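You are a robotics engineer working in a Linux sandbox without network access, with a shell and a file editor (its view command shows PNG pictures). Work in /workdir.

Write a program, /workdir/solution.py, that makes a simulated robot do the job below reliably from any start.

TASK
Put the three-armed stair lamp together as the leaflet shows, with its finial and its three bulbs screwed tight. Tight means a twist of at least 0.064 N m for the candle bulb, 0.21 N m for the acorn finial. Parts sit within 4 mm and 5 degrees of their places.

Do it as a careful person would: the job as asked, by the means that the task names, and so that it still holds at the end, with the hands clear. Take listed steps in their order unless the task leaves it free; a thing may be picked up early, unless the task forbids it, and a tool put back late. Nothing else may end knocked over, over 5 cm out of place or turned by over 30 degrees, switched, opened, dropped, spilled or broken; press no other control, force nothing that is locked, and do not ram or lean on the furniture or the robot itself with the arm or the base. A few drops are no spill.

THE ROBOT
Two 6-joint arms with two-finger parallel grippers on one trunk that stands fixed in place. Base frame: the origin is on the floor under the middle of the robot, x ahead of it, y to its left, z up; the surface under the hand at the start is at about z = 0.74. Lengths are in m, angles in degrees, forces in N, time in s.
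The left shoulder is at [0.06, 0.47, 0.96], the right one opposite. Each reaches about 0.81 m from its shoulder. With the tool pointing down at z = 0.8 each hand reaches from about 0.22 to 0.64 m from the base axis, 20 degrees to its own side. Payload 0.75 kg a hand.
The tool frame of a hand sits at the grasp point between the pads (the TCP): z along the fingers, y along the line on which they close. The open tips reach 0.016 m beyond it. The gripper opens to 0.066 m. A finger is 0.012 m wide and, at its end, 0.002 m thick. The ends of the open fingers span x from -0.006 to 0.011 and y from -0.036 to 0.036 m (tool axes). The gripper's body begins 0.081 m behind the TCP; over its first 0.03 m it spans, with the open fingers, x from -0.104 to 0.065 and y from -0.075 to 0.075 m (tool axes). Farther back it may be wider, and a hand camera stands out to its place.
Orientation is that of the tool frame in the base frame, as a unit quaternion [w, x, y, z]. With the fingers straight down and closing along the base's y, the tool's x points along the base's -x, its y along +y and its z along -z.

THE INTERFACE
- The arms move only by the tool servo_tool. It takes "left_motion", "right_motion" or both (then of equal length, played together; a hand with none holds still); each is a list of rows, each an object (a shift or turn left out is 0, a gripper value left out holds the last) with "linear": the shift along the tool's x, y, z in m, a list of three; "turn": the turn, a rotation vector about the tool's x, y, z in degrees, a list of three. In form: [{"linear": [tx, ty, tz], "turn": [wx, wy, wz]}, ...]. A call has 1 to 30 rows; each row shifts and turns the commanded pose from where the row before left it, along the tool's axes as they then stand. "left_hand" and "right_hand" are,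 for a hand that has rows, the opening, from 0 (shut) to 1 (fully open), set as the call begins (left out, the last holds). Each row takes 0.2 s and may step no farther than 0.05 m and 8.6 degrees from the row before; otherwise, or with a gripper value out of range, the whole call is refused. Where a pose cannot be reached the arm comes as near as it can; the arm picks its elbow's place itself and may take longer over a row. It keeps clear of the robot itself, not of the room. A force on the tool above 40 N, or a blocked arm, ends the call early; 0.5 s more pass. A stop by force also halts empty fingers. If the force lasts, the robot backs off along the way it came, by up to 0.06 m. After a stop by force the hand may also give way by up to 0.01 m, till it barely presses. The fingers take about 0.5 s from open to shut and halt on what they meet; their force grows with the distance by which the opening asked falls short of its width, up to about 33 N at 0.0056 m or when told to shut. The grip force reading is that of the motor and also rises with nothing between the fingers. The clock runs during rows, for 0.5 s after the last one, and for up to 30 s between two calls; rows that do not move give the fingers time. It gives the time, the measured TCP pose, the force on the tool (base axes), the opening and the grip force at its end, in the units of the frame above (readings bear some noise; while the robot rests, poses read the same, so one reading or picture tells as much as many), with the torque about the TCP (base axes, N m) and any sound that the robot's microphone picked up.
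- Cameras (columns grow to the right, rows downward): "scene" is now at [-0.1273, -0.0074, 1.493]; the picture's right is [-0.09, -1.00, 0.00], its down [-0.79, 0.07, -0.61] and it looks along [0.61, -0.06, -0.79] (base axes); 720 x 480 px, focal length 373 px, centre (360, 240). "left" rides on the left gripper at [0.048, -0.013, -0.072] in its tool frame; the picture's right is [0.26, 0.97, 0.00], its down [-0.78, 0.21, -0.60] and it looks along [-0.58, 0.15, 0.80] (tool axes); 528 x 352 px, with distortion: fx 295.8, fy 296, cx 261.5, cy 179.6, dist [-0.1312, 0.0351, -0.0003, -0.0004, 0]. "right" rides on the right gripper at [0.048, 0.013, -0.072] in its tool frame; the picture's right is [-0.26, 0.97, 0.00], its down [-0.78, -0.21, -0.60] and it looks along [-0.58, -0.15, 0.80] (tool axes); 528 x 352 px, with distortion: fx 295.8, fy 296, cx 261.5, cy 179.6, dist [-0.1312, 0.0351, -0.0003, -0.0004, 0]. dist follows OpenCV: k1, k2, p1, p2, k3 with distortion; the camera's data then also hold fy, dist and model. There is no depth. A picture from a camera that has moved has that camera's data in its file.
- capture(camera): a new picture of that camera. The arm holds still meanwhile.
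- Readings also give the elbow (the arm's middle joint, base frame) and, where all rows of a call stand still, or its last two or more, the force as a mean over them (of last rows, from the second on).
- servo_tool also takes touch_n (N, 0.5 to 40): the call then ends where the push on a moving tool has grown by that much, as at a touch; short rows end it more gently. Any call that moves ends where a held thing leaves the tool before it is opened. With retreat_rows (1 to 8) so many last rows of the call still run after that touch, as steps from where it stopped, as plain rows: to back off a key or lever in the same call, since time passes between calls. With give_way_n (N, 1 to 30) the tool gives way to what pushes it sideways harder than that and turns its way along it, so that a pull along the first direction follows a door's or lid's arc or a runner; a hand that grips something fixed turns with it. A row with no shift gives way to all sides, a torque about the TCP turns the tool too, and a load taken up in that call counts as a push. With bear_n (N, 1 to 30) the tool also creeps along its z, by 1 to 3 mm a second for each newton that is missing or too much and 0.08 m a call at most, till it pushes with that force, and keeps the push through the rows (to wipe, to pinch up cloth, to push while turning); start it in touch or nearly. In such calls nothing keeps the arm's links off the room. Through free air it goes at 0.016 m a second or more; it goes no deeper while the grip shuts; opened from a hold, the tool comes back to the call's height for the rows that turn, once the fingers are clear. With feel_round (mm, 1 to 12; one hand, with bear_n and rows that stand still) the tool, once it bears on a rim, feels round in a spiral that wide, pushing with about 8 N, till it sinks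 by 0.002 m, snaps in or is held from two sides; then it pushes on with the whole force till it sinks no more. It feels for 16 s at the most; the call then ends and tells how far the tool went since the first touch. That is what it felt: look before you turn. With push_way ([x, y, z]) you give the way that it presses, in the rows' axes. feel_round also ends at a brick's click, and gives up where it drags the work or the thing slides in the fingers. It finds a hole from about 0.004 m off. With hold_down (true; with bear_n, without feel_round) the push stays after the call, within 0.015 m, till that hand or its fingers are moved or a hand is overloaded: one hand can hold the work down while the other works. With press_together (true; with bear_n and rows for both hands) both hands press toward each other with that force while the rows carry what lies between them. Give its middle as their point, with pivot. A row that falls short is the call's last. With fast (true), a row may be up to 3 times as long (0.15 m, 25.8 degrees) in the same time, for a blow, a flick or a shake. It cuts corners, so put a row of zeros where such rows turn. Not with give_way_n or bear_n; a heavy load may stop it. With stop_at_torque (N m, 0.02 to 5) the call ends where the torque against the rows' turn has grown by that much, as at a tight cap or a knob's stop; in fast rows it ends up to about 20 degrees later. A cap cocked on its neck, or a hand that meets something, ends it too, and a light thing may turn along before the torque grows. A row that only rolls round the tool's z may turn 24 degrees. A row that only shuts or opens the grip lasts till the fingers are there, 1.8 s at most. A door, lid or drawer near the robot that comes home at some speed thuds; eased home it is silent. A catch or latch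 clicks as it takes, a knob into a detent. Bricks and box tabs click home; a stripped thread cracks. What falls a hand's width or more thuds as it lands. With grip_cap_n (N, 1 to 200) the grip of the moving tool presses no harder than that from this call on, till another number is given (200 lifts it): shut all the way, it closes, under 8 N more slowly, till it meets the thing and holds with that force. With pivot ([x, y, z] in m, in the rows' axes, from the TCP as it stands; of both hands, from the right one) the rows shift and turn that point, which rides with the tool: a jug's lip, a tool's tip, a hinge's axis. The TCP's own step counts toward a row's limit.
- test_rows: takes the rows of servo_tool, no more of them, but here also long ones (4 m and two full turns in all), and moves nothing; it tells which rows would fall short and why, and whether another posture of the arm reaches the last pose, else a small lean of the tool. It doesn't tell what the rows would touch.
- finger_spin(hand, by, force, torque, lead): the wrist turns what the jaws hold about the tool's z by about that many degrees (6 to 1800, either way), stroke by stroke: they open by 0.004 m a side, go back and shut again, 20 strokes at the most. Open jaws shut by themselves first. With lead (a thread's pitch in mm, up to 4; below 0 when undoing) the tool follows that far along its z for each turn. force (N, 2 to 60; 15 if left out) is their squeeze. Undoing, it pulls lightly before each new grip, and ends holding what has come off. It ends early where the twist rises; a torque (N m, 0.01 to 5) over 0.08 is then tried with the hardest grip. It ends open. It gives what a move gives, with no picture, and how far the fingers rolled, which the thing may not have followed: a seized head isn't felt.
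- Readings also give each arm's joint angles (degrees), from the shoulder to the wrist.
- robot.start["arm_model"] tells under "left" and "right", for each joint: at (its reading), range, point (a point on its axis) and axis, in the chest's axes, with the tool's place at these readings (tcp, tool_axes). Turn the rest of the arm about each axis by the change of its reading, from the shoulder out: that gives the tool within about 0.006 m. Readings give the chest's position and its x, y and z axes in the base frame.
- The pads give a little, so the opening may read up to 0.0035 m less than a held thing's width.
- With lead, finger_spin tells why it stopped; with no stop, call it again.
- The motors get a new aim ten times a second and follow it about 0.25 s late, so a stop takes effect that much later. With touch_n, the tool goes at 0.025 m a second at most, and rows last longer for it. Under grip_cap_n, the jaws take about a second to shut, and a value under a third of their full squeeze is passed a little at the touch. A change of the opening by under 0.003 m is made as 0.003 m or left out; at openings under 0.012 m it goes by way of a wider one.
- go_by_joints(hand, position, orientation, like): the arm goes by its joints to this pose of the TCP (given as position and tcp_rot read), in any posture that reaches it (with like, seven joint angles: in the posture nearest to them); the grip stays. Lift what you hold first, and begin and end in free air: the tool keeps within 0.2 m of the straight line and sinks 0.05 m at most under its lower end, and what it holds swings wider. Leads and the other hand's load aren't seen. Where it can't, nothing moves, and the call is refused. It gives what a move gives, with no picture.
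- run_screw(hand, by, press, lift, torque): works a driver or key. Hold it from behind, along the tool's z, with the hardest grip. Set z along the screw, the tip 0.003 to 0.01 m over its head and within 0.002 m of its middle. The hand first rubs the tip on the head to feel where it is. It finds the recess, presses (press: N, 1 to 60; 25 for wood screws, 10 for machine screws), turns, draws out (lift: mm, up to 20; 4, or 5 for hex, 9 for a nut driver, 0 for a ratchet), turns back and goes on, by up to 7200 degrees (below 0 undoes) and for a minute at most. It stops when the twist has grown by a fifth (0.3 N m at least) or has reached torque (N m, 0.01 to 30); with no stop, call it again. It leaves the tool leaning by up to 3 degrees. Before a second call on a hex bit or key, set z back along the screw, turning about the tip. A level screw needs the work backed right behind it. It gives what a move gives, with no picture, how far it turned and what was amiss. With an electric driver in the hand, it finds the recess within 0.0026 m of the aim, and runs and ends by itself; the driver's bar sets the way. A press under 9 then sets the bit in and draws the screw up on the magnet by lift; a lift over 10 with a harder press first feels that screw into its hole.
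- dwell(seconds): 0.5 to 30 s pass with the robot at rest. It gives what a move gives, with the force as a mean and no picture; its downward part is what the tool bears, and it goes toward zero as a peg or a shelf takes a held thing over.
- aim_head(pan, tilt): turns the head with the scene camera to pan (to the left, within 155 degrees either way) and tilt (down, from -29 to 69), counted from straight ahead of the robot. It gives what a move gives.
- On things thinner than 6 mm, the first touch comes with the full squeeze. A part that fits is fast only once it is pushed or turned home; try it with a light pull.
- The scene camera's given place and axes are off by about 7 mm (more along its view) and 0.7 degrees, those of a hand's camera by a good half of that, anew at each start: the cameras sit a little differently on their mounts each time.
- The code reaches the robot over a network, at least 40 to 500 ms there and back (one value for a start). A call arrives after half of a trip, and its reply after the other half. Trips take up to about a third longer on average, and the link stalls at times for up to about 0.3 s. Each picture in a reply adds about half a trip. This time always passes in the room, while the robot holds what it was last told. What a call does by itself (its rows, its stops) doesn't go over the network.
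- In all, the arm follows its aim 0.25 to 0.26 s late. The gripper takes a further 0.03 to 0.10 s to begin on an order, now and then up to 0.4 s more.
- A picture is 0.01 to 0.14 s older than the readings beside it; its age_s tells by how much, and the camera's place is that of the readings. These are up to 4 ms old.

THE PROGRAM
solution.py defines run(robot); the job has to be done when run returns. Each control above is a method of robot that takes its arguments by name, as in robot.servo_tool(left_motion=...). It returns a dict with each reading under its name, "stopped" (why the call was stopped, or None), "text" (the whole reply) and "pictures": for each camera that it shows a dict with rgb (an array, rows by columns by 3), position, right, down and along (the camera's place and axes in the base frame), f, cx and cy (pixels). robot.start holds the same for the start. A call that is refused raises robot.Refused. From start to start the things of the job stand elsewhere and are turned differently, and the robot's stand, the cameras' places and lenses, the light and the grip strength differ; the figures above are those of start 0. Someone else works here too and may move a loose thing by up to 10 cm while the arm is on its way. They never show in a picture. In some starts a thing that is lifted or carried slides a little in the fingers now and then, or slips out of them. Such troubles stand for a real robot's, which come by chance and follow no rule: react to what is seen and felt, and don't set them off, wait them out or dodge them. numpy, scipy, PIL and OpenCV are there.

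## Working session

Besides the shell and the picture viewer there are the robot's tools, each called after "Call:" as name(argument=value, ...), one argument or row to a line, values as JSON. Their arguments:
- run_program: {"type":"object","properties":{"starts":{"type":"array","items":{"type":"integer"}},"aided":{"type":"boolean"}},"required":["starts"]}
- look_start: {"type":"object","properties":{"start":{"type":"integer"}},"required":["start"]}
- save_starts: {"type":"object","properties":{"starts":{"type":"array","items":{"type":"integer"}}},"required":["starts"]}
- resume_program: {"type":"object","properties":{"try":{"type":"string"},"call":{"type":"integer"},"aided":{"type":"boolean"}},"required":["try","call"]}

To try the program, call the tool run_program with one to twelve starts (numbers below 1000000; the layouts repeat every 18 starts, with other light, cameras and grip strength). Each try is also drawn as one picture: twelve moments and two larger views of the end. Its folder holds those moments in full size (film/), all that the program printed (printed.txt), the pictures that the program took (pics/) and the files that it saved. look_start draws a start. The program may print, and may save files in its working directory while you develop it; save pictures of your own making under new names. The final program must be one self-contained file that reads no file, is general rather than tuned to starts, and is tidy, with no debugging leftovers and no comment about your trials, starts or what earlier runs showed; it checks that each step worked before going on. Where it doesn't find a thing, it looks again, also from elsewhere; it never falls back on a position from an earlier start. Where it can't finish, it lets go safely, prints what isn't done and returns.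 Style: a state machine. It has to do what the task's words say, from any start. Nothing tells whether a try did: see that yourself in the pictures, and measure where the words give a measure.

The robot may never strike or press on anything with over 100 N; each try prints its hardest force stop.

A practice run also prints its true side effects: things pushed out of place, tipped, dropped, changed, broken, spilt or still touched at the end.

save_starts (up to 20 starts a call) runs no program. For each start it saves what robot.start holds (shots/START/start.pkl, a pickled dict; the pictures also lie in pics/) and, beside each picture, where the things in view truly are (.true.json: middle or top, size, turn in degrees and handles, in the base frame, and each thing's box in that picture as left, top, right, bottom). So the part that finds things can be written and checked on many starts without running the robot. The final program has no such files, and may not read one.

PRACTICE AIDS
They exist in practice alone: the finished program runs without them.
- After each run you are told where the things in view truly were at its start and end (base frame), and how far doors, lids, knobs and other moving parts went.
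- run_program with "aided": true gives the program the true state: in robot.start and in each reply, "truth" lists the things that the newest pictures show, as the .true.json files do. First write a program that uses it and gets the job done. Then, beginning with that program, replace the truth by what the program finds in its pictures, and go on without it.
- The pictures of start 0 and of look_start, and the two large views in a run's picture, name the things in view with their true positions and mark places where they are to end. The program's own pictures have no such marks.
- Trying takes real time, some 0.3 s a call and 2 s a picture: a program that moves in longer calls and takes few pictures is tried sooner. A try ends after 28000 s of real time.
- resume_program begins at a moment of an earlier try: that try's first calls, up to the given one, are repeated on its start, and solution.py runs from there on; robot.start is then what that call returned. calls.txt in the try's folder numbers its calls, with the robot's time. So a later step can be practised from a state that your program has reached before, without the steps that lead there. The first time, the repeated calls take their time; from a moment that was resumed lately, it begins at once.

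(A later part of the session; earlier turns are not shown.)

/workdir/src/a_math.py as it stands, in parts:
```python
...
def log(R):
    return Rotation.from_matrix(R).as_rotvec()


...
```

```bash
cd /workdir && cat src/l_job.py; cat dev/aid.py exp/main.py dev/rec.py dev/lg.py dev/resume.sh
```

```text
# ---------------------------------------------------------------- the job

class Assembly:
    """The job as a state machine: each state is a method that gives the next state, or None at the end."""

    STEPS = ('arm', 'cover', 'column', 'finial', 'bulb', 'shade')
    HEAD_AIMS = ((0, 50), (15, 55), (-15, 55))
    MOST_SETBACKS, MOST_STATES = 40, 700

    def __init__(self, robot):
        self.world = World(robot)
        self.foot = self.world.all('foot')[0]
        self.parts = [thing for thing in self.world.things if thing.kind.is_part]
        self.thing = self.move = self.grasp = self.setting = self.targets = None
        self.keep_free, self.sweep_points = [], []
        self.setbacks = self.surveys = 0
        self.reviewed = False

    def run(self, state):
        for _ in range(self.MOST_STATES):
            try:
                say('STATE', state.__name__)
                state = state()
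            except Trouble as trouble:
                say('TROUBLE', trouble)
                print(f'Setback: {trouble}.')
                self.setbacks += 1
                state = self.recover if self.setbacks < self.MOST_SETBACKS else None
            if state is None:
                break
        self.finish()

    # -- what is done

    @staticmethod
    def is_set(thing):
        """Whether a part sits in the lamp well enough for the next step."""
        if not thing.in_lamp:
            return False
        off = inv(thing.seat.T) @ thing.T
        if thing.kind.torque and not thing.tight:
            return off[2, 3] < thing.seat.depth + 2 * MM and lean(off) < 20 * DEG
        slack = 11 * MM if thing.kind.name == 'arm' else 3.5 * MM
        return off[2, 3] < slack and norm(off[:2, 3]) < 4.5 * MM and lean(off) < 6 * DEG

    def is_done(self, thing):
        return self.is_set(thing) and (thing.tight or not thing.kind.torque)

    def goals(self, thing):
        """The free places in the lamp for a part; those far from it come first, while the way there is open."""
        places = [place for place in free_places(self.world, thing) if place.in_lamp]
        apart = [norm(place.T[:2, 3] - thing.T[:2, 3]) for place in places]
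        for place, distance in zip(places, apart):
            place.cost = 15 * (max(apart) - distance) * (thing.kind.name != 'arm')
        return places

    def stopovers(self, thing):
        return stopovers(self.world, thing, self.world.obstacles(but=[thing]) + self.keep_free)

    # -- states that look

    def get_ready(self):
        for hand in self.world.hands:
            hand.jump(PARKED)
        self.survey()
        return self.calibrate

    def calibrate(self):
        """Lets each hand's camera see its own fingers and the table, which shows how the arm's readings err."""
        world = self.world
        for hand in world.hands:
            hand.set_opening(FULL_OPENING)
            for x, y, yaw, pitch in ((0.3, 0.3, -0.5, 0), (0.36, 0.16, -0.9, 0.2)):
                world.travel(hand, hand.postures(shift(x, y * hand.side, 1.0) @ tool_facing(yaw * hand.side, pitch))[0])
                world.find_fingers(hand, world.picture(hand))
                world.look(hand)
            world.park(hand)
        return self.choose_job

    def survey(self):
        """Looks from the head, with the arms out of the way, for all that is missing."""
        world = self.world
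        for hand in world.hands:
            world.park(hand)
        pan, tilt = self.HEAD_AIMS[self.surveys % len(self.HEAD_AIMS)]
        world.call('aim_head', pan=pan, tilt=tilt)
        view = world.look()
        if world.table_sides is None:
            world.find_table(view)
        self.surveys += 1
        search = Search(world, view)
        for thing in world.things:
            if not thing.known:
                search.find(thing, 0.45)
        lost = [thing for thing in self.parts if not thing.known]
        if not lost:
            return self.choose_job
        points = [np.array([x, y, TABLE_Z]) for x in (0.3, 0.46, 0.62) for y in np.arange(-0.5, 0.51, 0.2)]
        self.sweep_points = sorted(points, key=lambda point: norm(point - lost[0].middle))
        self.sweep_points[:0] = [(*thing.middle[:2], TABLE_Z) for thing in lost if thing.middle[2] > 0.5]
        return self.sweep

    def sweep(self):
        """Looks over the table with the hands' cameras, a stretch at a time, for the parts that are still missing."""
        lost = [thing for thing in self.parts if not thing.known]
        if not lost:
            return self.choose_job
        if not self.sweep_points:
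            self.world.mirages = []
            self.setbacks += 8
            raise Trouble(f'the {lost[0].kind.name} is nowhere to be seen')
        point = np.array(self.sweep_points.pop(0))
        hand = self.world.go_and_see(point)
        if hand:
            search = Search(self.world, self.world.look(hand))
            for thing in lost:
                search.find(thing, 0.55, point, 0.2)
        return self.sweep

    def inspect(self):
        """Makes sure from close by that a thing is there, and how it lies."""
        world, thing = self.world, self.thing
        where = thing.middle
        for attempt in range(2):
            hand = world.go_and_see(where, [thing], vary=attempt + thing.troubles)
            if hand is None:
                break
            thing.known = thing.seat is not None or not thing.kind.is_part
            view = world.look(hand, [thing])
            thing.known = bool(view.outcome.get(thing))
            if thing.known or any(Search(world, view).find(thing, 0.55, where, radius) for radius in (0.08, 0.2)):
                thing.checked = norm(thing.middle - where) < 0.05
                find_seat(world, thing)
                return self.choose_job
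        thing.known, thing.seat = False, None
        world.mirages.append((thing.kind.name, where))
        return self.survey

    # -- states that decide

    def choose_job(self):
        world = self.world
        if not all(thing.known for thing in self.parts):
            return self.survey
        doubtful = [thing for thing in world.known() if thing.doubtful]
        if doubtful:
            self.thing = min(doubtful, key=lambda thing: min(norm(thing.middle - h.T[:3, 3]) for h in world.hands))
            return self.inspect
        self.keep_free = []
        if not any(thing.in_lamp for thing in self.parts):
            site = Site(world)
            say('site', site.place.T[:2, 3] / MM, 'cost', site.cost, site.reached, [t.kind.name for t in site.in_the_way])
            self.keep_free = site.keep_free
            if site.in_the_way:
                return self.pick(site.in_the_way, self.stopovers)
            if not site.reached:
                return self.pick([self.foot], lambda foot: [site.place])
        for name in self.STEPS:
            undone = [thing for thing in world.all(name) if not self.is_done(thing)]
            for self.thing in filter(self.is_set, undone):
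                return self.screw
            if undone:
                return self.pick(undone, self.goals)
        return None if self.reviewed else self.review

    def pick(self, things, goals_of):
        """Chooses the easiest of these things and the first move toward its goals."""
        plans = [(*first_move(self.world, thing, goals_of(thing), self.keep_free), thing) for thing in things]
        cost, self.move, self.thing = min(plans, key=lambda plan: plan[0] + 3 * plan[2].troubles)
        if not np.isfinite(cost):
            self.thing.checked = False
            raise Trouble(f'there is no way to move the {self.thing.kind.name}')
        return self.take

    def review(self):
        """Has the outer parts of the finished lamp looked at once more."""
        self.reviewed = True
        for thing in self.world.all('shade') + self.world.all('finial'):
            thing.checked = False
        return self.choose_job

    # -- states that act

    def take(self):
        self.grasp = Grasp(self.world, self.thing, self.move.source, self.move.grasp)
        self.grasp.approach()
        self.grasp.close()
        self.targets = [self.move.target.place]
        if self.thing is self.foot:
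            return self.slide_foot
        self.grasp.lift()
        return self.set_down

    def slide_foot(self):
        self.grasp.drag(self.targets[0])
        self.grasp.release()
        return self.choose_job

    def set_down(self):
        self.setting = Setting(self.grasp, self.targets)
        self.setting.arrive()
        self.setting.enter()
        self.setting.lower()
        return self.let_go

    def let_go(self):
        self.grasp.release(self.setting.place.parent)
        if self.setting.place.in_lamp and not self.is_set(self.thing):
            raise Trouble(f'the {self.thing.kind.name} does not sit in its place')
        self.world.look()
        return self.choose_job

    def screw(self):
        self.grasp = Screwing(self.world, self.thing)
        self.grasp.approach()
        self.grasp.tighten()
        return self.choose_job

    # -- states that mend

    def recover(self):
        """Gets the hands into free air; a thing that is still held is put down where it can be taken anew."""
        self.world.call('dwell', seconds=0.5)
        if self.thing:
            self.thing.troubles += 1
        grasp = self.grasp
        if grasp and grasp.hand.load:
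            if grasp.holds() and grasp.thing is not self.foot:
                return self.put_aside
            grasp.give_up()
        if grasp and not grasp.over:
            grasp.withdraw()
        return self.choose_job

    def put_aside(self):
        grasp = self.grasp
        grasp.rescues += 1
        grasp.rise()
        if grasp.rescues > 1:
            self.targets = self.stopovers(grasp.thing) + [grasp.source]
        return self.set_down

    def finish(self):
        """Leaves nothing in the hands, takes them away, and tells what is not done."""
        for hand in self.world.hands:
            for step in (self.grasp.abandon if hand.load else None, lambda: self.world.park(hand)):
                try:
                    step and step()
                except Trouble as trouble:
                    print(f'Setback: {trouble}.')
        undone = [thing.kind.name for thing in self.parts if thing is not self.foot and not self.is_done(thing)]
        print('Not done: ' + ', '.join(undone) + '.' if undone else 'The lamp is together.')


def run(robot):
    job = Assembly(robot)
    job.run(job.get_ready)


# ---- development aids
NAMES = {'lamp foot': 'foot', 'lamp arm': 'arm', 'fluted shade': 'shade', 'hub cover': 'cover', 'turned column': 'column',
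         'candle bulb': 'bulb', 'acorn finial': 'finial', 'bulb holder': 'bulb holder', 'arm holder': 'arm holder',
         'leaflet': 'leaflet'}
NOTES = []


def say(*words):
    NOTES.append(('say', len(REC.calls), ' '.join(str(np.round(w, 2)) if isinstance(w, (float, np.ndarray)) else str(w) for w in words)))


def note_fit(self, view, thing, fit):
    if fit is not None:
        J = thing.against(view.camera)
        c = adjoint(inv(thing.level_frame) @ thing.T)
        NOTES.append(('fit', len(REC.calls), self.things.index(thing), thing.kind.name, fit.support, fit.edges, c @ fit.step,
                      np.sqrt(np.diag(c @ J @ self.belief.P @ J.T @ c.T)), inv(view.T) @ fit.T))


_look = World.look


def _look_noted(self, hand=None, first=()):
    view = _look(self, hand, first)
    NOTES.append(('look', len(REC.calls), hand.name if hand else 'scene', view.T.copy(),
                  [(i, t.kind.name, t.T.copy(), view.outcome.get(t, '-')) for i, t in enumerate(self.things) if t.known],
                  [(h.T.copy(), h.opening, h.offset.value.copy()) for h in self.hands]))
    return view


World.look = _look_noted


def dev_run(robot, main):
    global REC
    import traceback
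    np.set_printoptions(precision=2, suppress=True, linewidth=200)
    REC = Recorder(robot)
    try:
        main(REC)
    except Exception:
        say(traceback.format_exc())
        print(traceback.format_exc().splitlines()[-1][:200])
    finally:
        REC.save(notes=NOTES)


def _fake_module():
    import sys, types
    m = types.ModuleType(__name__); m.__dict__.update(globals()); sys.modules[__name__] = m


def checkpoint(obj, w):
    import pickle, io
    _fake_module()
    names = {id(w.robot): ('robot', ''), id(w.open_fingers): ('fingers', '')}
    for k, kind in w.kinds.items():
        names[id(kind)], names[id(kind.shape)] = ('kind', k), ('shape', k)
    class P(pickle.Pickler):
        def persistent_id(self, o): return names.get(id(o))
    with open(f'ckpt_{len(REC.calls) + RESUMED_AT}.pkl', 'wb') as f:
        P(f).dump(obj)


RESUMED_AT, RESUME = 0, None


def restore(robot):
    import pickle, io, base64, zlib
    _fake_module()
    kinds, fingers = catalogue(), Shape(finger_solids())
    class U(pickle.Unpickler):
        def persistent_load(self, k):
            return robot if k[0] == 'robot' else fingers if k[0] == 'fingers' else kinds[k[1]] if k[0] == 'kind' else kinds[k[1]].shape
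        def find_class(self, module, name):
            return globals()[name] if name in globals() and not module.startswith(('numpy', 'builtins')) else super().find_class(module, name)
    return U(io.BytesIO(zlib.decompress(base64.b64decode(RESUME)))).load()


def truth_near(thing):
    t = next((c[2]['truth'] for c in REC.calls[::-1] if c[0] == 'capture' and 'truth' in c[2]), [])
    return [(x['centre'], x['yaw'], x['tilt'], x['foot_top_z']) for x in t if NAMES.get(x['name']) == thing.kind.name and norm(x['centre'] - thing.middle) < .04]


def force(hand):
    return next(np.array(c[2][hand.name + '_contact_force']) for c in REC.calls[::-1] if c[0] != 'capture')


def _setting_say(self, what):
    say(' ', what, np.r_[self.off, self.height] / MM, 'virtual', (self.place.T[:3, :3].T @ (apply(self.hand.frames(self.hand.rest)[-1], self.peg) - self.spot(0))) / MM,
        'tilt', log(self.spin.T @ (inv(self.place.T) @ self.thing.T)[:3, :3]) / DEG, 'F', force(self.hand), 'e', round(self.hand.effort, 1))


Setting.say = _setting_say


_choose = Assembly.choose_job


def choose_job(self):
    if not any(t.doubtful or not t.known for t in self.parts):
        checkpoint(self, self.world)
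    return _choose(self)


Assembly.choose_job = choose_job
Assembly.MOST_SETBACKS = 8


def main(robot):
    job = restore(robot) if RESUME else Assembly(robot)
    job.run(job.choose_job if RESUME else job.get_ready)


def run(robot):
    dev_run(robot, main)


# ---- development recorder
import pickle as _pickle


class Recorder:
    def __init__(self, robot):
        self._robot, self.start, self.Refused, self.calls = robot, robot.start, robot.Refused, []

    def __getattr__(self, name):
        def call(**kw):
            try:
                reply = getattr(self._robot, name)(**kw)
            except self.Refused as error:
                self.calls.append((name, kw, str(error)))
                raise
            kept = dict(reply)
            if kept.get('pictures'):
                kept['pictures'] = {c: {**p, 'rgb': None} for c, p in kept['pictures'].items()}
            self.calls.append((name, kw, kept))
            return reply
        return call

    def save(self, **more):
        _pickle.dump(dict(start=self.start, calls=self.calls, **more), open('log.pkl', 'wb'))
# lg.py RUN [from [to]] [-f] [-c]: prints notes ; -f fits too ; -c calls too
import sys,pickle,glob,numpy as np
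np.set_printoptions(precision=2,suppress=True,linewidth=220)
a=[x for x in sys.argv[1:] if not x.startswith('-')]
d=glob.glob(f'/workdir/runs/*{a[0]}')[-1]; L=pickle.load(open(d+'/log.pkl','rb'))
lo=int(a[1]) if len(a)>1 else 0; hi=int(a[2]) if len(a)>2 else 10**6
out=[]
S=np.array([np.pi/180]*3+[1e-3]*3)
for n in L['notes']:
    if not lo<=n[1]<=hi: continue
    if n[0]=='say': out.append((n[1],1,f'{n[1]} {n[2]}'))
    elif n[0]=='fit' and '-f' in sys.argv: out.append((n[1],1,f'{n[1]}   fit {n[3]}#{n[2]} s{n[4]:.2f} n{n[5]} {np.round(n[6]/S,1)} sig {np.round(n[7]/S,1)}'))
if '-c' in sys.argv:
    for i,(name,kw,r) in enumerate(L['calls']):
        if not lo<=i+1<=hi: continue
        if isinstance(r,str): s='REFUSED '+r
        elif name=='capture': s=kw['camera']
        else:
            h=kw.get('hand') or ('left' if 'left_motion' in kw else 'right')
            rows=kw.get(h+'_motion',[])
            s=f"{h} rows{len(rows)} {({k:v for k,v in kw.items() if 'motion' not in k and k not in('hand','position','orientation','like')})} t{r['time']:.0f} p{np.array(r[h+'_position'])*1e3} F{np.array(r[h+'_contact_force'])} M{np.array(r[h+'_moment'])} w{r[h+'_grip_width']*1e3:.1f} g{r[h+'_finger_force']:.0f} {r['stopped'] or ''}"
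            if name not in('servo_tool','go_by_joints','dwell','aim_head') or 'sound' in r['text'] or '-t' in sys.argv: s+=' | '+r['text'].split('\n')[0][:400]
        out.append((i+1,0,f'{i+1} > {name} {s}'))
for o in sorted(out,key=lambda o:o[:2]): print(o[2])
#!/bin/bash
# resume.sh RUN CALL : append that checkpoint to the dev solution.py
python3 - "$1" "$2" <<'P'
import sys,glob,base64,zlib
d=glob.glob(f'/workdir/runs/*{sys.argv[1]}')[-1]
b=base64.b64encode(zlib.compress(open(f'{d}/ckpt_{sys.argv[2]}.pkl','rb').read())).decode()
open('/workdir/solution.py','a').write(f'\nRESUMED_AT, RESUME = {sys.argv[2]}, "{b}"\n')
P
```

```bash
cd /workdir && for n in 36 38 39; do echo == $n; python3 dev/lg.py 016_start$n | grep -E "take|TROUBLE|put |released|grip|in hand" | cut -c1-220; done
```

```text
== 36
56 STATE take
56 take bulb 13 right pitch 52.5 yaw 0.0 cost 1.08 [ 57.87  57.63  61.28 -10.79  92.81 -21.96]
67 grip 25.3 27.0
69 in hand [ 0.01 -0.23  0.04  0.73 -0.01  1.67] sag [ 0.    1.32  0.85  0.09 -0.28 -0.11]
69 put bulb on bulb holder [ 441.22 -319.77  746.47] cost 1.26 [ 35.91  55.14  70.84 -30.    98.05 145.19]
88 released True [ 0.42 -0.71  0.31] 0.8 [([0.443, -0.319, 0.781], 75.0, 0, [0.744, 0.818])]
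89 STATE take
89 take bulb 12 right pitch 60.0 yaw 0.0 cost 1.93 [50.66 65.18 42.91 26.49 76.6  71.65]
100 grip 25.3 27.0
102 in hand [ 2.72  0.6   0.82 -0.17  1.71  0.66] sag [-0.08  1.7   0.66 -0.08 -0.23 -0.07]
102 put bulb on bulb holder [ 440.94 -179.55  746.5 ] cost 1.73 [ 56.55  60.61  64.8  -50.18  93.   126.55]
124 released True [-0.85 -0.72  0.19] 1.08 [([0.443, -0.181, 0.781], 133.0, 0, [0.744, 0.818])]
125 STATE take
125 take foot 3 left pitch 30.0 yaw 270.0 cost 0.38 [ 40.38  41.73  72.4   21.44  43.65 -48.77]
139 grip 7.7 7.6
153 released True None 0.02 [([0.331, 0.041, 0.834], 172.0, 0, [0.74, 0.928])]
153 STATE take
153 take arm 9 left pitch 0.0 yaw 180.0 cost 0.0 [  3.95  19.71 119.    -4.96  41.1    8.86]
161 grip 20.5 21.2
163 in hand [ 1.54  1.71 -1.03  1.47 -0.61  2.88] sag [-0.01  1.11  0.78  0.05  0.03 -0.24]
163 put arm on foot [245.16 108.19 857.21] cost 0.02 [ 64.47  22.69 100.65  -4.2   59.17  28.76]
220 TROUBLE the arm does not find its way in
227 TROUBLE the arm cannot be set down as it is held
231 TROUBLE the arm cannot be set down as it is held
232 TROUBLE the arm cannot be set down as it is held
233 TROUBLE the arm cannot be set down as it is held
234 TROUBLE the arm cannot be set down as it is held
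235 TROUBLE the arm cannot be set down as it is held
236 TROUBLE the arm cannot be set down as it is held
248 released False [ 5.89 13.84 13.81] 8.64 []
== 38
58 STATE take
58 take arm 7 left pitch -7.5 yaw 195.0 cost 0.17 [ 48.36  20.99 116.61   5.69  36.77 126.38]
71 grip 19.8 21.2
73 in hand [ 0.38  0.06 -0.5  -0.1  -0.39 -0.22] sag [-0.11  0.78  1.08  0.34 -0.06 -0.59]
73 put arm on arm holder [516.28 368.79 815.11] cost 0.35 [  14.98   31.68   93.72   -6.96   50.09 -142.29]
93 released True [2.58 0.55 0.24] 3.88 [([0.481, 0.367, 0.786], 7.0, 5, [0.747, 0.824])]
97 STATE take
97 take bulb 11 right pitch 82.5 yaw 0.0 cost 0.54 [54.47 53.55 61.69  3.86 67.01 12.58]
107 grip 25.4 27.0
109 in hand [ 0.39 -0.3   0.19 -0.29  0.2   0.63] sag [-0.03  1.8   0.21 -0.07  0.26  0.09]
109 put bulb on None [ 334.04 -240.96  750.96] cost 0.62 [ 39.72  31.26 106.97   2.62  44.56  -6.65]
125 released True None 85.76 [([0.36, -0.214, 0.753], -69.0, 86, [0.735, 0.771])]
126 STATE take
126 take bulb 13 left pitch -37.5 yaw 180.0 cost 2.66 [  39.78   45.33   97.08   57.97   57.74 -135.23]
139 grip 25.4 27.0
141 in hand [-0.09 -0.02  0.01  0.05 -0.15 -0.11] sag [ 0.06  1.26  0.82  0.1  -0.54 -0.56]
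141 put bulb on bulb holder [438.24 -82.22 746.03] cost 0.72 [ 52.38  55.85  60.67  25.08  30.27 135.53]
163 released True [-0.36 -1.01 -0.13] 1.35 [([0.443, -0.078, 0.781], 97.0, 0, [0.744, 0.818])]
164 STATE take
164 take foot 3 left pitch 30.0 yaw 300.0 cost 0.34 [ 46.41  37.34  80.47 -17.44  33.19  25.64]
172 grip 7.7 7.6
181 TROUBLE the left hand was stopped: stopped in row 7 (left hand): the held thing left the tool; the commanded pose is now the measured one
187 STATE take
187 take arm 8 left pitch 0.0 yaw 180.0 cost 0.02 [  8.37  26.21 106.54  -3.23  46.16  39.35]
198 grip 20.5 21.2
200 in hand [ 1.73  0.84  0.2  -1.32 -0.36 -0.08] sag [ 0.06  1.23  0.92  0.07 -0.28 -0.45]
200 put arm on foot [265.86 138.38 857.09] cost 0.01 [ 60.15  18.46 106.76  -4.05  55.47  32.72]
226 TROUBLE the arm does not show in the fingers as it should
232 put arm on foot [265.8  138.77 857.02] cost 0.54 [ 58.04  19.55 105.33   0.65  57.76  34.49]
292 released False [-0.58 -1.82 -3.63] 2.21 []
379 TROUBLE the arm is nowhere to be seen
== 39
54 STATE take
54 take cover 10 right pitch 30.0 yaw 60.0 cost 0.3 [60.26 58.95 54.82 -0.51 37.66  2.7 ]
69 grip 22.6 25.0
71 in hand [-0.36  0.52  0.07  0.18  0.4   0.25] sag [-0.12  2.27  0.85 -0.2   0.36  0.21]
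71 put cover on None [ 525. -185.  740.] cost 0.55 [  19.94   56.77   59.27   32.01   73.54 -110.24]
91 released True None 0.36 [([0.523, -0.185, 0.754], 96.0, 0, [0.74, 0.768])]
92 STATE take
92 take bulb 11 right pitch 82.5 yaw 0.0 cost 0.59 [53.98 42.07 85.28  1.72 56.86 25.1 ]
102 grip 25.2 27.0
104 in hand [ 1.86 -0.84  0.15  0.09  1.1   0.94] sag [ 0.01  1.68  0.32 -0.02  0.41  0.11]
104 put bulb on None [ 499.04 -315.96  750.96] cost 0.62 [ 21.46  46.78  75.8   -2.01  62.66 -22.2 ]
120 released True None 86.28 [([0.522, -0.294, 0.753], 169.0, 86, [0.736, 0.77])]
121 STATE take
121 take foot 3 right pitch 30.0 yaw 15.0 cost 0.31 [43.23 36.14 82.64  6.38 32.87 -9.55]
131 grip 7.8 7.6
147 released True None 0.0 [([0.337, 0.019, 0.834], -180.0, 0, [0.74, 0.928])]
147 STATE take
147 take arm 8 left pitch 0.0 yaw 180.0 cost 0.03 [ -2.56  31.36  96.77  -2.54  49.32 -51.98]
159 grip 20.4 21.2
161 in hand [-0.66  0.72 -0.11 -0.12 -0.11 -0.51] sag [ 0.07  1.33  0.71 -0.26  0.08  0.14]
161 put arm on foot [243.25  74.11 857.24] cost 0.01 [66.21 24.73 96.31 -1.07 57.52 34.62]
162 TROUBLE the left arm did not get where it was sent: stopped (left hand): the held thing left the tool; the commanded pose is now the measured one
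170 STATE take
170 take arm 9 left pitch 0.0 yaw 180.0 cost 0.23 [  28.1    46.36   65.7    -1.15   68.74 -156.91]
182 grip 20.4 21.2
184 in hand [-1.07 -1.84  0.31  0.63  0.04  0.14] sag [ 0.06  1.9   0.85  0.06 -0.09 -0.04]
184 put arm on foot [242.81  74.32 857.23] cost 0.01 [66.81 23.64 98.5  -2.59 54.32 35.85]
187 TROUBLE go_by_joints was refused: it found no way there; nothing moved
188 put arm on foot [242.81  74.32 857.23] cost 0.27 [66.78 23.62 98.42 -2.64 54.23 35.7 ]
248 TROUBLE the arm does not find its way in
254 put arm on None [302.42 500.5  779.2 ] cost 1.54 [-37.58  31.95 130.46  46.49  61.91 -68.98]
270 released True None 56.14 [([0.349, 0.502, 0.759], -135.0, 57, [0.716, 0.803])]
271 STATE take
271 take arm 7 left pitch 0.0 yaw 180.0 cost 0.25 [  20.12   40.66   76.5    -2.15   63.48 -164.13]
283 grip 20.4 21.2
285 in hand [-0.09 -0.17 -0.53  0.64  0.02 -0.31] sag [ 0.04  1.51  1.09 -0.15 -0.1  -0.28]
285 put arm on foot [242.66  73.37 857.08] cost 0.01 [66.92 24.79 96.69 -2.68 56.86 36.91]
313 released True [ 1.42 -0.02 -1.62] 1.96 [([0.273, 0.055, 0.824], 150.0, 2, [0.789, 0.859])]
314 STATE take
314 take arm 8 left pitch 22.5 yaw 225.0 cost 0.87 [-18.29  51.12  74.7   37.    75.41  -7.88]
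324 grip 20.4 21.2
326 in hand [-0.41  0.15  0.34  0.41  0.47 -0.74] sag [-0.13  1.89  0.22 -0.49  0.01 -0.08]
326 put arm on foot [431.21  76.33 857.36] cost 1.39 [ 40.72  37.38  77.04  21.11  56.18 -76.42]
327 TROUBLE the left arm did not get where it was sent: stopped (left hand): the held thing left the tool; the commanded pose is now the measured one
335 STATE take
335 take arm 9 left pitch -22.5 yaw 150.0 cost 1.64 [-39.19  27.18 138.37  53.93  54.47 -84.62]
347 grip 20.0 21.2
349 in hand [ 0.02  1.16 -0.37  0.8  -0.27 -0.1 ] sag [-0.02  0.83  0.03 -0.51 -0.22  0.09]
349 put arm on foot [431.26  76.34 857.36] cost 2.39 [  55.62   35.41   81.49  -27.57   50.82 -111.24]
381 released True [1.41 0.49 0.63] 1.38 [([0.396, 0.064, 0.824], 34.0, 2, [0.788, 0.859])]
382 STATE take
382 take arm 8 left pitch -22.5 yaw 225.0 cost 2.39 [ 37.11  33.03 107.46 -63.35  39.56  43.74]
394 grip 20.4 21.2
396 in hand [-0.81  0.89 -0.32  0.9   0.92  0.01] sag [ 0.02  1.38  0.91 -0.05  0.01  0.4 ]
396 put arm on foot [343.81 -84.5  857.23] cost 3.76 [  67.67   46.56   60.99  -15.08   49.81 -148.3 ]
400 TROUBLE go_by_joints was refused: it found no way there; nothing moved
401 put arm on foot [343.81 -84.5  857.23] cost 3.98 [  67.7    46.59   60.98  -15.07   49.77 -148.3 ]
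402 TROUBLE go_by_joints was refused: it found no way there; nothing moved
403 put arm on arm holder [533.21 309.33 815.22] cost 2.33 [ 28.93  35.87  89.11 -29.41  50.53 -94.29]
422 released True [ 0.49 -0.07  1.62] 0.18 [([0.498, 0.307, 0.785], -3.0, 1, [0.751, 0.819])]
423 STATE take
423 take arm 8 left pitch -22.5 yaw 240.0 cost 0.97 [ 29.56  37.66  85.37 -28.97  56.27 -80.89]
431 grip 20.0 21.2
433 in hand [-0.35  0.4  -0.97  0.39  0.65  0.49] sag [ 0.06  1.64  0.9   0.37  0.03 -0.14]
433 put arm on foot [344.05 -84.5  857.43] cost 5.03 [  69.41   50.3    53.8   -20.04   58.05 -130.25]
463 TROUBLE no room to set the arm in as it is held
469 TROUBLE the arm cannot be set down as it is held
```

```bash
cd /workdir && cat > tmp/refus.py <<'E'
import pickle,glob,numpy as np
np.set_printoptions(precision=1,suppress=True,linewidth=200)
for d in sorted(glob.glob('runs/*')):
    try: L=pickle.load(open(d+'/log.pkl','rb'))
    except Exception as e: continue
    if not isinstance(L,dict) or 'calls' not in L: continue
    last=L['start']
    for i,(n,kw,r) in enumerate(L['calls']):
        if isinstance(r,str):
            h=kw.get('hand')
            if n=='go_by_joints':
                print(d,i+1,h,r[:60],'\n   from',np.delete(last[h+'_joint angles'],2),np.array(last[h+'_position'])*1e3,'w',last[h+'_grip_width'],'\n   to  ',np.delete(kw['like'],2),np.array(kw['position'])*1e3, 'other', np.array(last[('left' if h=='right' else 'right')+'_position'])*1e3)
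            else: print(d,i+1,n,r[:200])
        elif 'left_position' in r: last=r
E
python3 tmp/refus.py
```

```text
runs/006_start0 67 servo_tool row 1 steps farther than a row can; nothing moved
runs/006_start0 68 servo_tool row 1 steps farther than a row can; nothing moved
runs/006_start0 69 servo_tool row 1 steps farther than a row can; nothing moved
runs/006_start0 136 servo_tool row 1 steps farther than a row can; nothing moved
runs/006_start0 137 servo_tool row 1 steps farther than a row can; nothing moved
runs/006_start0 138 servo_tool row 1 steps farther than a row can; nothing moved
runs/006_start5 67 servo_tool row 1 steps farther than a row can; nothing moved
runs/006_start5 68 servo_tool row 1 steps farther than a row can; nothing moved
runs/006_start5 69 servo_tool row 1 steps farther than a row can; nothing moved
runs/006_start5 136 servo_tool row 1 steps farther than a row can; nothing moved
runs/006_start5 137 servo_tool row 1 steps farther than a row can; nothing moved
runs/006_start5 138 servo_tool row 1 steps farther than a row can; nothing moved
runs/016_start39 187 left it found no way there; nothing moved 
   from [ 89.   18.3  51.1 -26.1 106.8  95.4] [ 151.8   33.6 1150.6] w 0.0204 
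   to   [ 55.4  24.7  84.8  32.1 105.5   4. ] [178.9 117.7 971.7] other [ 319.  -447.1 1060.2]
runs/016_start39 400 left it found no way there; nothing moved 
   from [ 71.4  26.7  21.5 -21.3  95.2 -40.8] [ 294.5   -1.5 1251.7] w 0.0204 
   to   [  67.1   43.1   56.9  -13.8   55.8 -150.3] [339.7 -92.4 909. ] other [ 318.8 -447.5 1060.4]
runs/016_start39 402 left it found no way there; nothing moved 
   from [ 71.4  27.4  20.6 -20.9  95.4 -41.1] [ 294.3   -4.5 1249.2] w 0.0204 
   to   [  67.6   43.6   58.3  -14.4   55.9 -149.9] [334.9 -87.5 895. ] other [ 318.8 -447.5 1060.4]
runs/016_start41 246 left it found no way there; nothing moved 
   from [-17.5 -20.3 139.4  15.3 -12.5  77.7] [ 442.4  602.2 1057.5] w 0.02 
   to   [-23.6 -53.6 117.3  31.1  17.5  74.8] [ 307.2  544.  1357.2] other [ 317.7 -447.5 1061.5]
runs/016_start41 303 left it found no way there; nothing moved 
   from [-20.4  11.5 155.8 -26.7 -38.   95.8] [384.6 532.  820.1] w 0.02 
   to   [-21.   -6.2 143.1  17.6  -2.7  62.6] [408.4 607.  905.5] other [ 317.7 -447.5 1061.6]
```

```bash
cd /workdir && python3 dev/lg.py 016_start39 158 165 -c -t | cut -c1-260; python3 dev/lg.py 016_start39 323 329 -c -t| cut -c1-260; python3 dev/lg.py 016_start41 150 156 -c -t| cut -c1-260; ls runs/016_start39 | head -30; cat runs/016_start39/printed.txt | tail -30
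```

```text
158 > servo_tool left rows6 {} t267 p[511.3 495.6 800.2] F[ 0.1 -0.2  1.3] M[-0.02  0.05  0.04] w42.9 g0  | time: 266.7
158 settled [ 0.25 -0.04 -0.23  0.17 -0.52 -0.67]
159 > servo_tool left rows7 {'left_hand': 0.0, 'grip_cap_n': 200} t269 p[511.2 495.5 799.4] F[-0.7 -0.3  1.5] M[-0.03 -0.11  0.04] w20.4 g31  | time: 269.1
159 grip 20.4 21.2
160 > servo_tool left rows6 {} t271 p[508.6 496.8 833.8] F[-1.3 -0.4 -2.5] M[ 0.02  0.01 -0.02] w20.4 g31  | time: 271.2
161 > capture left
161 in hand [-0.66  0.72 -0.11 -0.12 -0.11 -0.51] sag [ 0.07  1.33  0.71 -0.26  0.08  0.14]
161 STATE set_down
161 put arm on foot [243.25  74.11 857.24] cost 0.01 [66.21 24.73 96.31 -1.07 57.52 34.62]
162 > go_by_joints left rows0 {} t275 p[527.7 421.7 962.5] F[0.6 1.6 1.4] M[-0.09  0.04 -0.02] w0.0 g17 stopped (left hand): the held thing left the tool; the commanded pose is now the measured one | time: 274.7
162 TROUBLE the left arm did not get where it was sent: stopped (left hand): the held thing left the tool; the commanded pose is now the measured one
162 STATE recover
163 > dwell right rows0 {'seconds': 0.5} t276 p[ 318.8 -447.  1060. ] F[-0.6  0.1 -0.4] M[0.06 0.04 0.  ] w30.0 g0  | time: 275.9
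164 > servo_tool left rows3 {'left_hand': 0.6545454545454545, 'grip_cap_n': 200} t278 p[526.6 420.9 960.1] F[-0.2  0.3  0.9] M[-0.03 -0.03 -0.01] w43.7 g0  | time: 277.5
165 > servo_tool left rows8 {} t280 p[ 511.6  414.7 1011.6] F[ 0.2  0.2 -1.9] M[-0.02 -0.01  0.01] w43.7 g0  | time: 279.9
165 STATE choose_job
165 STATE inspect
323 > servo_tool left rows6 {} t531 p[538.3 505.4 772.5] F[ 2.2 -0.3  0.9] M[ 0.01  0.04 -0.03] w43.3 g0  | time: 530.6
323 settled [ 0.16  0.21 -0.11 -0.74 -0.25 -0.57]
324 > servo_tool left rows7 {'left_hand': 0.0, 'grip_cap_n': 200} t533 p[538.4 505.4 772.3] F[1.5 1.2 5.2] M[-0.01  0.15 -0.06] w20.4 g31  | time: 533.0
324 grip 20.4 21.2
325 > servo_tool left rows6 {} t535 p[536.1 505.9 805.4] F[ 2.7  0.8 -2.9] M[ 0.06 -0.04 -0.01] w20.4 g31  | time: 535.0
326 > capture left
326 in hand [-0.41  0.15  0.34  0.41  0.47 -0.74] sag [-0.13  1.89  0.22 -0.49  0.01 -0.08]
326 STATE set_down
326 put arm on foot [431.21  76.33 857.36] cost 1.39 [ 40.72  37.38  77.04  21.11  56.18 -76.42]
327 > go_by_joints left rows0 {} t538 p[537.  296.6 844.5] F[-1.5  0.4  0.4] M[-0.05 -0.03  0.  ] w0.0 g22 stopped (left hand): the held thing left the tool; the commanded pose is now the measured one | time: 537.5
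327 TROUBLE the left arm did not get where it was sent: stopped (left hand): the held thing left the tool; the commanded pose is now the measured one
327 STATE recover
328 > dwell right rows0 {'seconds': 0.5} t539 p[ 318.8 -447.5 1060.4] F[-0.3 -0.6  0.9] M[-0.01  0.02 -0.02] w30.0 g0  | time: 538.8
329 > servo_tool left rows3 {'left_hand': 0.6545454545454545, 'grip_cap_n': 200} t540 p[537.4 296.5 844.2] F[1.8 0.  1.6] M[ 0.01  0.   -0.06] w43.7 g0  | time: 540.4
150 > capture right
151 > servo_tool right rows6 {} t235 p[ 317.  -102.5  764.5] F[-0.1 -0.4  0.6] M[ 0.    0.04 -0.01] w49.3 g0  | time: 235.1
152 > servo_tool right rows3 {} t236 p[ 317.3 -101.5  764.7] F[-2.4 -2.8  0.8] M[0.03 0.   0.07] w49.3 g0  | time: 236.4
152 settled [ 0.25  0.54  0.3   0.29 -0.08  0.36]
153 > servo_tool right rows7 {'right_hand': 0.0, 'grip_cap_n': 200} t239 p[ 317.  -100.7  764.8] F[-1.3 -1.5  1.6] M[ 0.06 -0.03  0.  ] w28.1 g33  | time: 238.7
153 grip 28.1 28.6
154 > servo_tool right rows7 {} t240 p[ 314.9 -101.8  800.8] F[-0.4  1.  -1.5] M[ 0.05 -0.03  0.02] w0.0 g26 stopped in row 7 (right hand): the held thing left the tool; the commanded pose is now the measured one | time: 240.5
154 TROUBLE the right hand was stopped: stopped in row 7 (right hand): the held thing left the tool; the commanded pose is now the measured one
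154 STATE recover
155 > dwell right rows0 {'seconds': 0.5} t242 p[ 315.3 -102.1  800.8] F[0.2 0.2 0.2] M[-0.02  0.03  0.04] w0.0 g25  | time: 241.7
156 > servo_tool right rows3 {'right_hand': 0.7666666666666666, 'grip_cap_n': 200} t243 p[ 314.6 -102.1  800.6] F[-0.4 -0.6  0.5] M[ 0.05 -0.06 -0.01] w50.8 g0  | time: 243.4
calls.txt
ckpt_121.pkl
ckpt_147.pkl
ckpt_170.pkl
ckpt_271.pkl
ckpt_314.pkl
ckpt_335.pkl
ckpt_382.pkl
ckpt_423.pkl
ckpt_54.pkl
ckpt_92.pkl
film
film.png
log.pkl
pics
printed.txt
solution.py
Setback: the left arm did not get where it was sent: stopped (left hand): the held thing left the tool; the commanded pose is now the measured one.
Setback: go_by_joints was refused: it found no way there; nothing moved.
Setback: the arm does not find its way in.
Setback: the left arm did not get where it was sent: stopped (left hand): the held thing left the tool; the commanded pose is now the measured one.
Setback: go_by_joints was refused: it found no way there; nothing moved.
Setback: go_by_joints was refused: it found no way there; nothing moved.
Setback: no room to set the arm in as it is held.
Setback: the arm cannot be set down as it is held.
Setback: the left hand was stopped: stopped in row 3 (left hand): the force on the tool passed its limit at 40 N (the readings are from after the stop); the commanded pose is now the measured one.
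Not done: shade, shade, shade, arm, cover, bulb, bulb, bulb, column, finial.
```

```bash
cd /workdir && python3 dev/lg.py 016_start36 163 228 | cut -c1-170; echo; python3 dev/lg.py 016_start39 188 250 | cut -c1-170
```

```text
163 in hand [ 1.54  1.71 -1.03  1.47 -0.61  2.88] sag [-0.01  1.11  0.78  0.05  0.03 -0.24]
163 STATE set_down
163 put arm on foot [245.16 108.19 857.21] cost 0.02 [ 64.47  22.69 100.65  -4.2   59.17  28.76]
167   seen [ 1.72  1.02 45.14] virtual [ 2.25  0.83 45.05] tilt [ 0.04 -0.02 -0.09] F [-1.4  4.6 -1.2] e 1.0
169   seen [ 2.38 -3.17 33.35] virtual [ 2.53 -3.56 33.36] tilt [-9.91 -9.86 -0.2 ] F [-2.1  4.3 -2. ] e 0.9
173   hover [ 2.76 -3.4  24.16] virtual [ 2.74 -3.4  24.16] tilt [-9.63 -9.14  0.04] F [ 0.2 -0.8 -0.6] e 0.2
174   pressed [ 2.81 -2.35 16.72] virtual [ 3.17 -3.22 15.79] tilt [-9.57 -8.94  0.11] F [ 1.3 -1.  -0.1] e 0.4
175   pressed [ 2.99 -0.07 13.74] virtual [-2.29  2.2  15.29] tilt [-10.4 -10.2   0.2] F [-3.2  7.7  0.2] e 1.3
176   seen [ 0.8  -0.89 17.86] virtual [-4.51  0.77 19.58] tilt [-11.16  -7.56   0.74] F [-3.2  7.7  0.2] e 1.3
178   seen [ 0.09 -0.64 19.25] virtual [-4.03 -4.94 21.79] tilt [-1.78  3.46  1.89] F [ 0.8 -3.8  0. ] e 0.6
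180   seen [ 4.54 -1.78 29.08] virtual [ 4.63 -2.28 29.09] tilt [-2.15  2.69  2.04] F [-0.1  0.1 -4.5] e 1.1
182   seen [ 2.25 -2.98 36.38] virtual [ 2.23 -3.05 36.39] tilt [-10.06  -9.6   -0.26] F [-1.7  4.4 -1.8] e 0.8
188   hover [ 4.3  -3.8  22.53] virtual [ 4.27 -3.81 22.54] tilt [-9.9  -9.   -0.73] F [-0.2 -1.9  0. ] e 0.4
189   pressed [ 4.63 -4.2  13.66] virtual [ 3.18 -3.21 15.79] tilt [-10.17  -9.48  -0.68] F [-0.7  4.1 -0.4] e 0.6
190   pressed [ 3.83  0.81 11.71] virtual [-2.26  2.21 15.3 ] tilt [-10.31 -10.09  -0.89] F [-4.7  6.8  0.1] e 1.2
191   seen [ 0.44 -0.89 18.32] virtual [-5.67 -0.06 22.08] tilt [-10.03  -6.06   0.93] F [-4.7  6.8  0.1] e 1.2
193   seen [-0.   -0.43 18.61] virtual [-3.61 -3.94 21.82] tilt [-0.39  2.77  1.78] F [-0.9 -2.2  1.4] e 0.9
195   seen [ 3.4  -2.37 26.64] virtual [ 3.67 -2.56 26.61] tilt [-0.7   1.78  1.79] F [ 0.1  0.4 -2.3] e 0.5
198   seen [ 0.59 -3.35 34.63] virtual [ 0.6  -3.76 34.56] tilt [-9.74 -9.36  0.35] F [ 1.9 -3.  -0.7] e 0.4
202   hover [ 2.65 -3.01 24.45] virtual [ 2.62 -3.02 24.46] tilt [-9.79 -8.91  0.5 ] F [ 0.1 -1.1  0.4] e 0.2
203   pressed [ 3.45 -3.14 16.99] virtual [ 3.18 -3.22 15.8 ] tilt [-9.77 -8.68  0.65] F [ 1.4 -1.   1.1] e 0.4
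204   pressed [ 3.37  2.32 13.63] virtual [-2.26  2.21 15.31] tilt [-10.09  -9.83   0.38] F [-3.5  5.1 -0.4] e 0.8
205   seen [ 0.2   1.67 19.13] virtual [-4.99  0.9  20.89] tilt [-9.65 -6.31  1.34] F [-3.5  5.1 -0.4] e 0.8
207   seen [-1.18 10.33 21.85] virtual [-5.07  1.95 24.09] tilt [1.82 5.06 0.41] F [ 0.9 -7.1  0.1] e 1.2
209   seen [ 3.1   9.33 30.33] virtual [ 3.09  9.15 30.21] tilt [1.94 4.3  0.41] F [ 0.7  0.4 -3.8] e 0.9
212   seen [ 1.18 -3.25 33.59] virtual [ 1.06 -3.9  33.32] tilt [-10.27  -9.27   0.09] F [-3.2  5.7 -1.1] e 0.8
215   hover [ 2.81 -2.98 24.7 ] virtual [ 2.58 -3.06 24.71] tilt [-10.42  -8.83   0.24] F [ 2.5 -3.1  0.3] e 0.4
216   pressed [ 3.69 -3.15 16.45] virtual [ 3.07 -3.29 15.79] tilt [-10.29  -8.47   0.41] F [-1.  -1.2  1. ] e 0.6
217   pressed [-0.9   2.44 16.2 ] virtual [-2.33  2.11 15.28] tilt [-10.31  -8.93   0.27] F [-2.4  5.3 -0.2] e 0.6
218   seen [-2.46 -7.15 21.07] virtual [-3.51 -7.98 20.17] tilt [-10.56  -6.65   5.83] F [-2.4  5.3 -0.2] e 0.6
220   seen [-0.2  -8.35 29.44] virtual [-0.19 -8.88 29.17] tilt [-10.96  -7.39   5.79] F [ 0.1  0.1 -2.2] e 0.5
220 TROUBLE the arm does not find its way in
220 STATE recover
221 STATE put_aside
227 STATE set_down
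227 TROUBLE the arm cannot be set down as it is held
227 STATE recover
228 STATE put_aside

188 STATE put_aside
188 STATE set_down
188 put arm on foot [242.81  74.32 857.23] cost 0.27 [66.78 23.62 98.42 -2.64 54.23 35.7 ]
191   seen [ 6.82 -3.77 34.15] virtual [ 6.91 -3.84 33.99] tilt [ 0.31 -5.55  1.65] F [ 0.5 -3.3 -1.8] e 0.4
193   seen [ 5.46 -3.35 34.51] virtual [ 6.01 -3.71 34.41] tilt [ -9.51 -10.3   -0.11] F [-0.7  4.7 -1.3] e 0.8
197   hover [ 3.5  -3.49 24.74] virtual [ 3.49 -3.5  24.74] tilt [ -9.47 -10.15  -0.25] F [-0.5  0.7 -0.7] e 0.2
198   pressed [ 2.29 -2.7  17.13] virtual [ 3.19 -3.2  15.77] tilt [-9.1  -9.64 -0.13] F [ 0.3 -0.7  1.1] e 0.3
199   pressed [ 3.6   0.23 12.08] virtual [-2.26  2.22 15.24] tilt [ -9.99 -10.87  -0.15] F [-4.5  6.3  0.9] e 1.1
200   seen [ 0.04 -0.7  17.72] virtual [-5.34  1.27 20.96] tilt [-10.22  -7.32   0.77] F [-4.5  6.3  0.9] e 1.1
202   seen [-0.5  -0.45 19.4 ] virtual [-3.96 -4.49 20.91] tilt [-0.72  3.26  2.01] F [-0.8 -3.   1. ] e 1.0
204   seen [ 2.11 -3.08 27.53] virtual [ 2.41 -3.33 27.17] tilt [-1.52  2.42  1.76] F [ 0.8  0.1 -3.2] e 0.8
208   seen [ 2.93 -2.85 34.04] virtual [ 3.1  -3.21 33.75] tilt [-9.57 -9.59  0.24] F [ 0.8 -2.5 -1.4] e 0.3
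211   hover [ 3.79 -3.81 24.53] virtual [ 3.78 -3.83 24.53] tilt [-9.26 -9.16  0.25] F [ 0.8 -0.8 -0.3] e 0.2
212   pressed [ 3.06 -2.72 15.86] virtual [ 3.2  -3.2  15.79] tilt [-9.18 -9.29  0.23] F [0.3 1.  1.2] e 0.4
213   pressed [ 3.32  0.53 12.03] virtual [-2.25  2.22 15.27] tilt [ -9.84 -10.47   0.01] F [-3.8  7.3  1.2] e 1.1
214   seen [-0.29 -0.61 18.17] virtual [-5.47  0.84 21.11] tilt [-9.94 -6.8   1.19] F [-3.8  7.3  1.2] e 1.1
216   seen [-2.15 -1.74 22.36] virtual [-3.79 -8.73 24.31] tilt [0.8  5.07 4.79] F [ 0.7 -4.7 -0.1] e 0.8
218   seen [ 0.44 -2.65 30.02] virtual [ 0.69 -2.78 29.89] tilt [0.58 4.14 4.28] F [ 0.4  0.6 -2.8] e 0.7
221   seen [ 0.49 -2.64 36.3 ] virtual [ 0.74 -2.83 36.33] tilt [-9.72 -9.34  0.18] F [ 0.5 -3.  -0.7] e 0.4
226   hover [ 3.85 -3.83 21.57] virtual [ 3.83 -3.84 21.57] tilt [-9.74 -9.25 -0.09] F [ 0.3 -0.5 -1.4] e 0.4
227   pressed [ 2.68 -2.78 17.56] virtual [ 3.2  -3.2  15.79] tilt [-9.37 -8.86  0.03] F [ 0.7 -0.9  0.6] e 0.3
228   pressed [ 2.4   0.82 14.84] virtual [-2.23  2.23 15.26] tilt [-9.95 -9.89 -0.18] F [-3.8  6.4 -0.9] e 1.1
229   seen [-0.07 -0.75 18.69] virtual [-4.26  0.53 19.25] tilt [-9.59 -7.55  1.34] F [-3.8  6.4 -0.9] e 1.1
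231   seen [-0.71  0.02 19.54] virtual [-3.61 -3.88 19.98] tilt [0.88 2.59 1.88] F [-0.1 -3.1  0.5] e 0.7
233   seen [ 1.8  -2.   27.46] virtual [ 2.22 -2.08 27.42] tilt [0.73 1.59 1.71] F [ 0.6 -0.3 -3.4] e 0.9
236   seen [ 1.74 -2.25 34.7 ] virtual [ 2.27 -2.41 34.87] tilt [-9.87 -9.2   0.31] F [ 1.8 -2.6  0.5] e 0.4
241   hover [ 4.41 -3.82 22.69] virtual [ 4.39 -3.84 22.7 ] tilt [-10.11  -9.48   0.5 ] F [-2.1  5.8 -0.9] e 0.8
242   pressed [ 2.82 -3.26 17.44] virtual [ 3.19 -3.2  15.79] tilt [-10.26  -9.5    0.45] F [-3.   5.8  0.6] e 0.7
243   pressed [ 1.61 -0.28 16.23] virtual [-2.28  2.24 15.27] tilt [-10.78 -10.06   0.61] F [-4.7  9.6  0.8] e 1.2
244   seen [ 0.13 -0.47 18.67] virtual [-3.23  1.94 17.6 ] tilt [-10.56  -8.84   1.13] F [-4.7  9.6  0.8] e 1.2
246   seen [-0.59  0.61 19.28] virtual [-3.31 -3.2  20.06] tilt [1.84 2.47 1.9 ] F [ 0.8 -1.5  0.8] e 0.3
248   seen [ 0.17  0.13 29.61] virtual [ 0.76  0.18 29.25] tilt [1.73 2.03 1.77] F [-0.4 -0.1 -2.1] e 0.5
248 TROUBLE the arm does not find its way in
248 STATE recover
249 STATE put_aside
```

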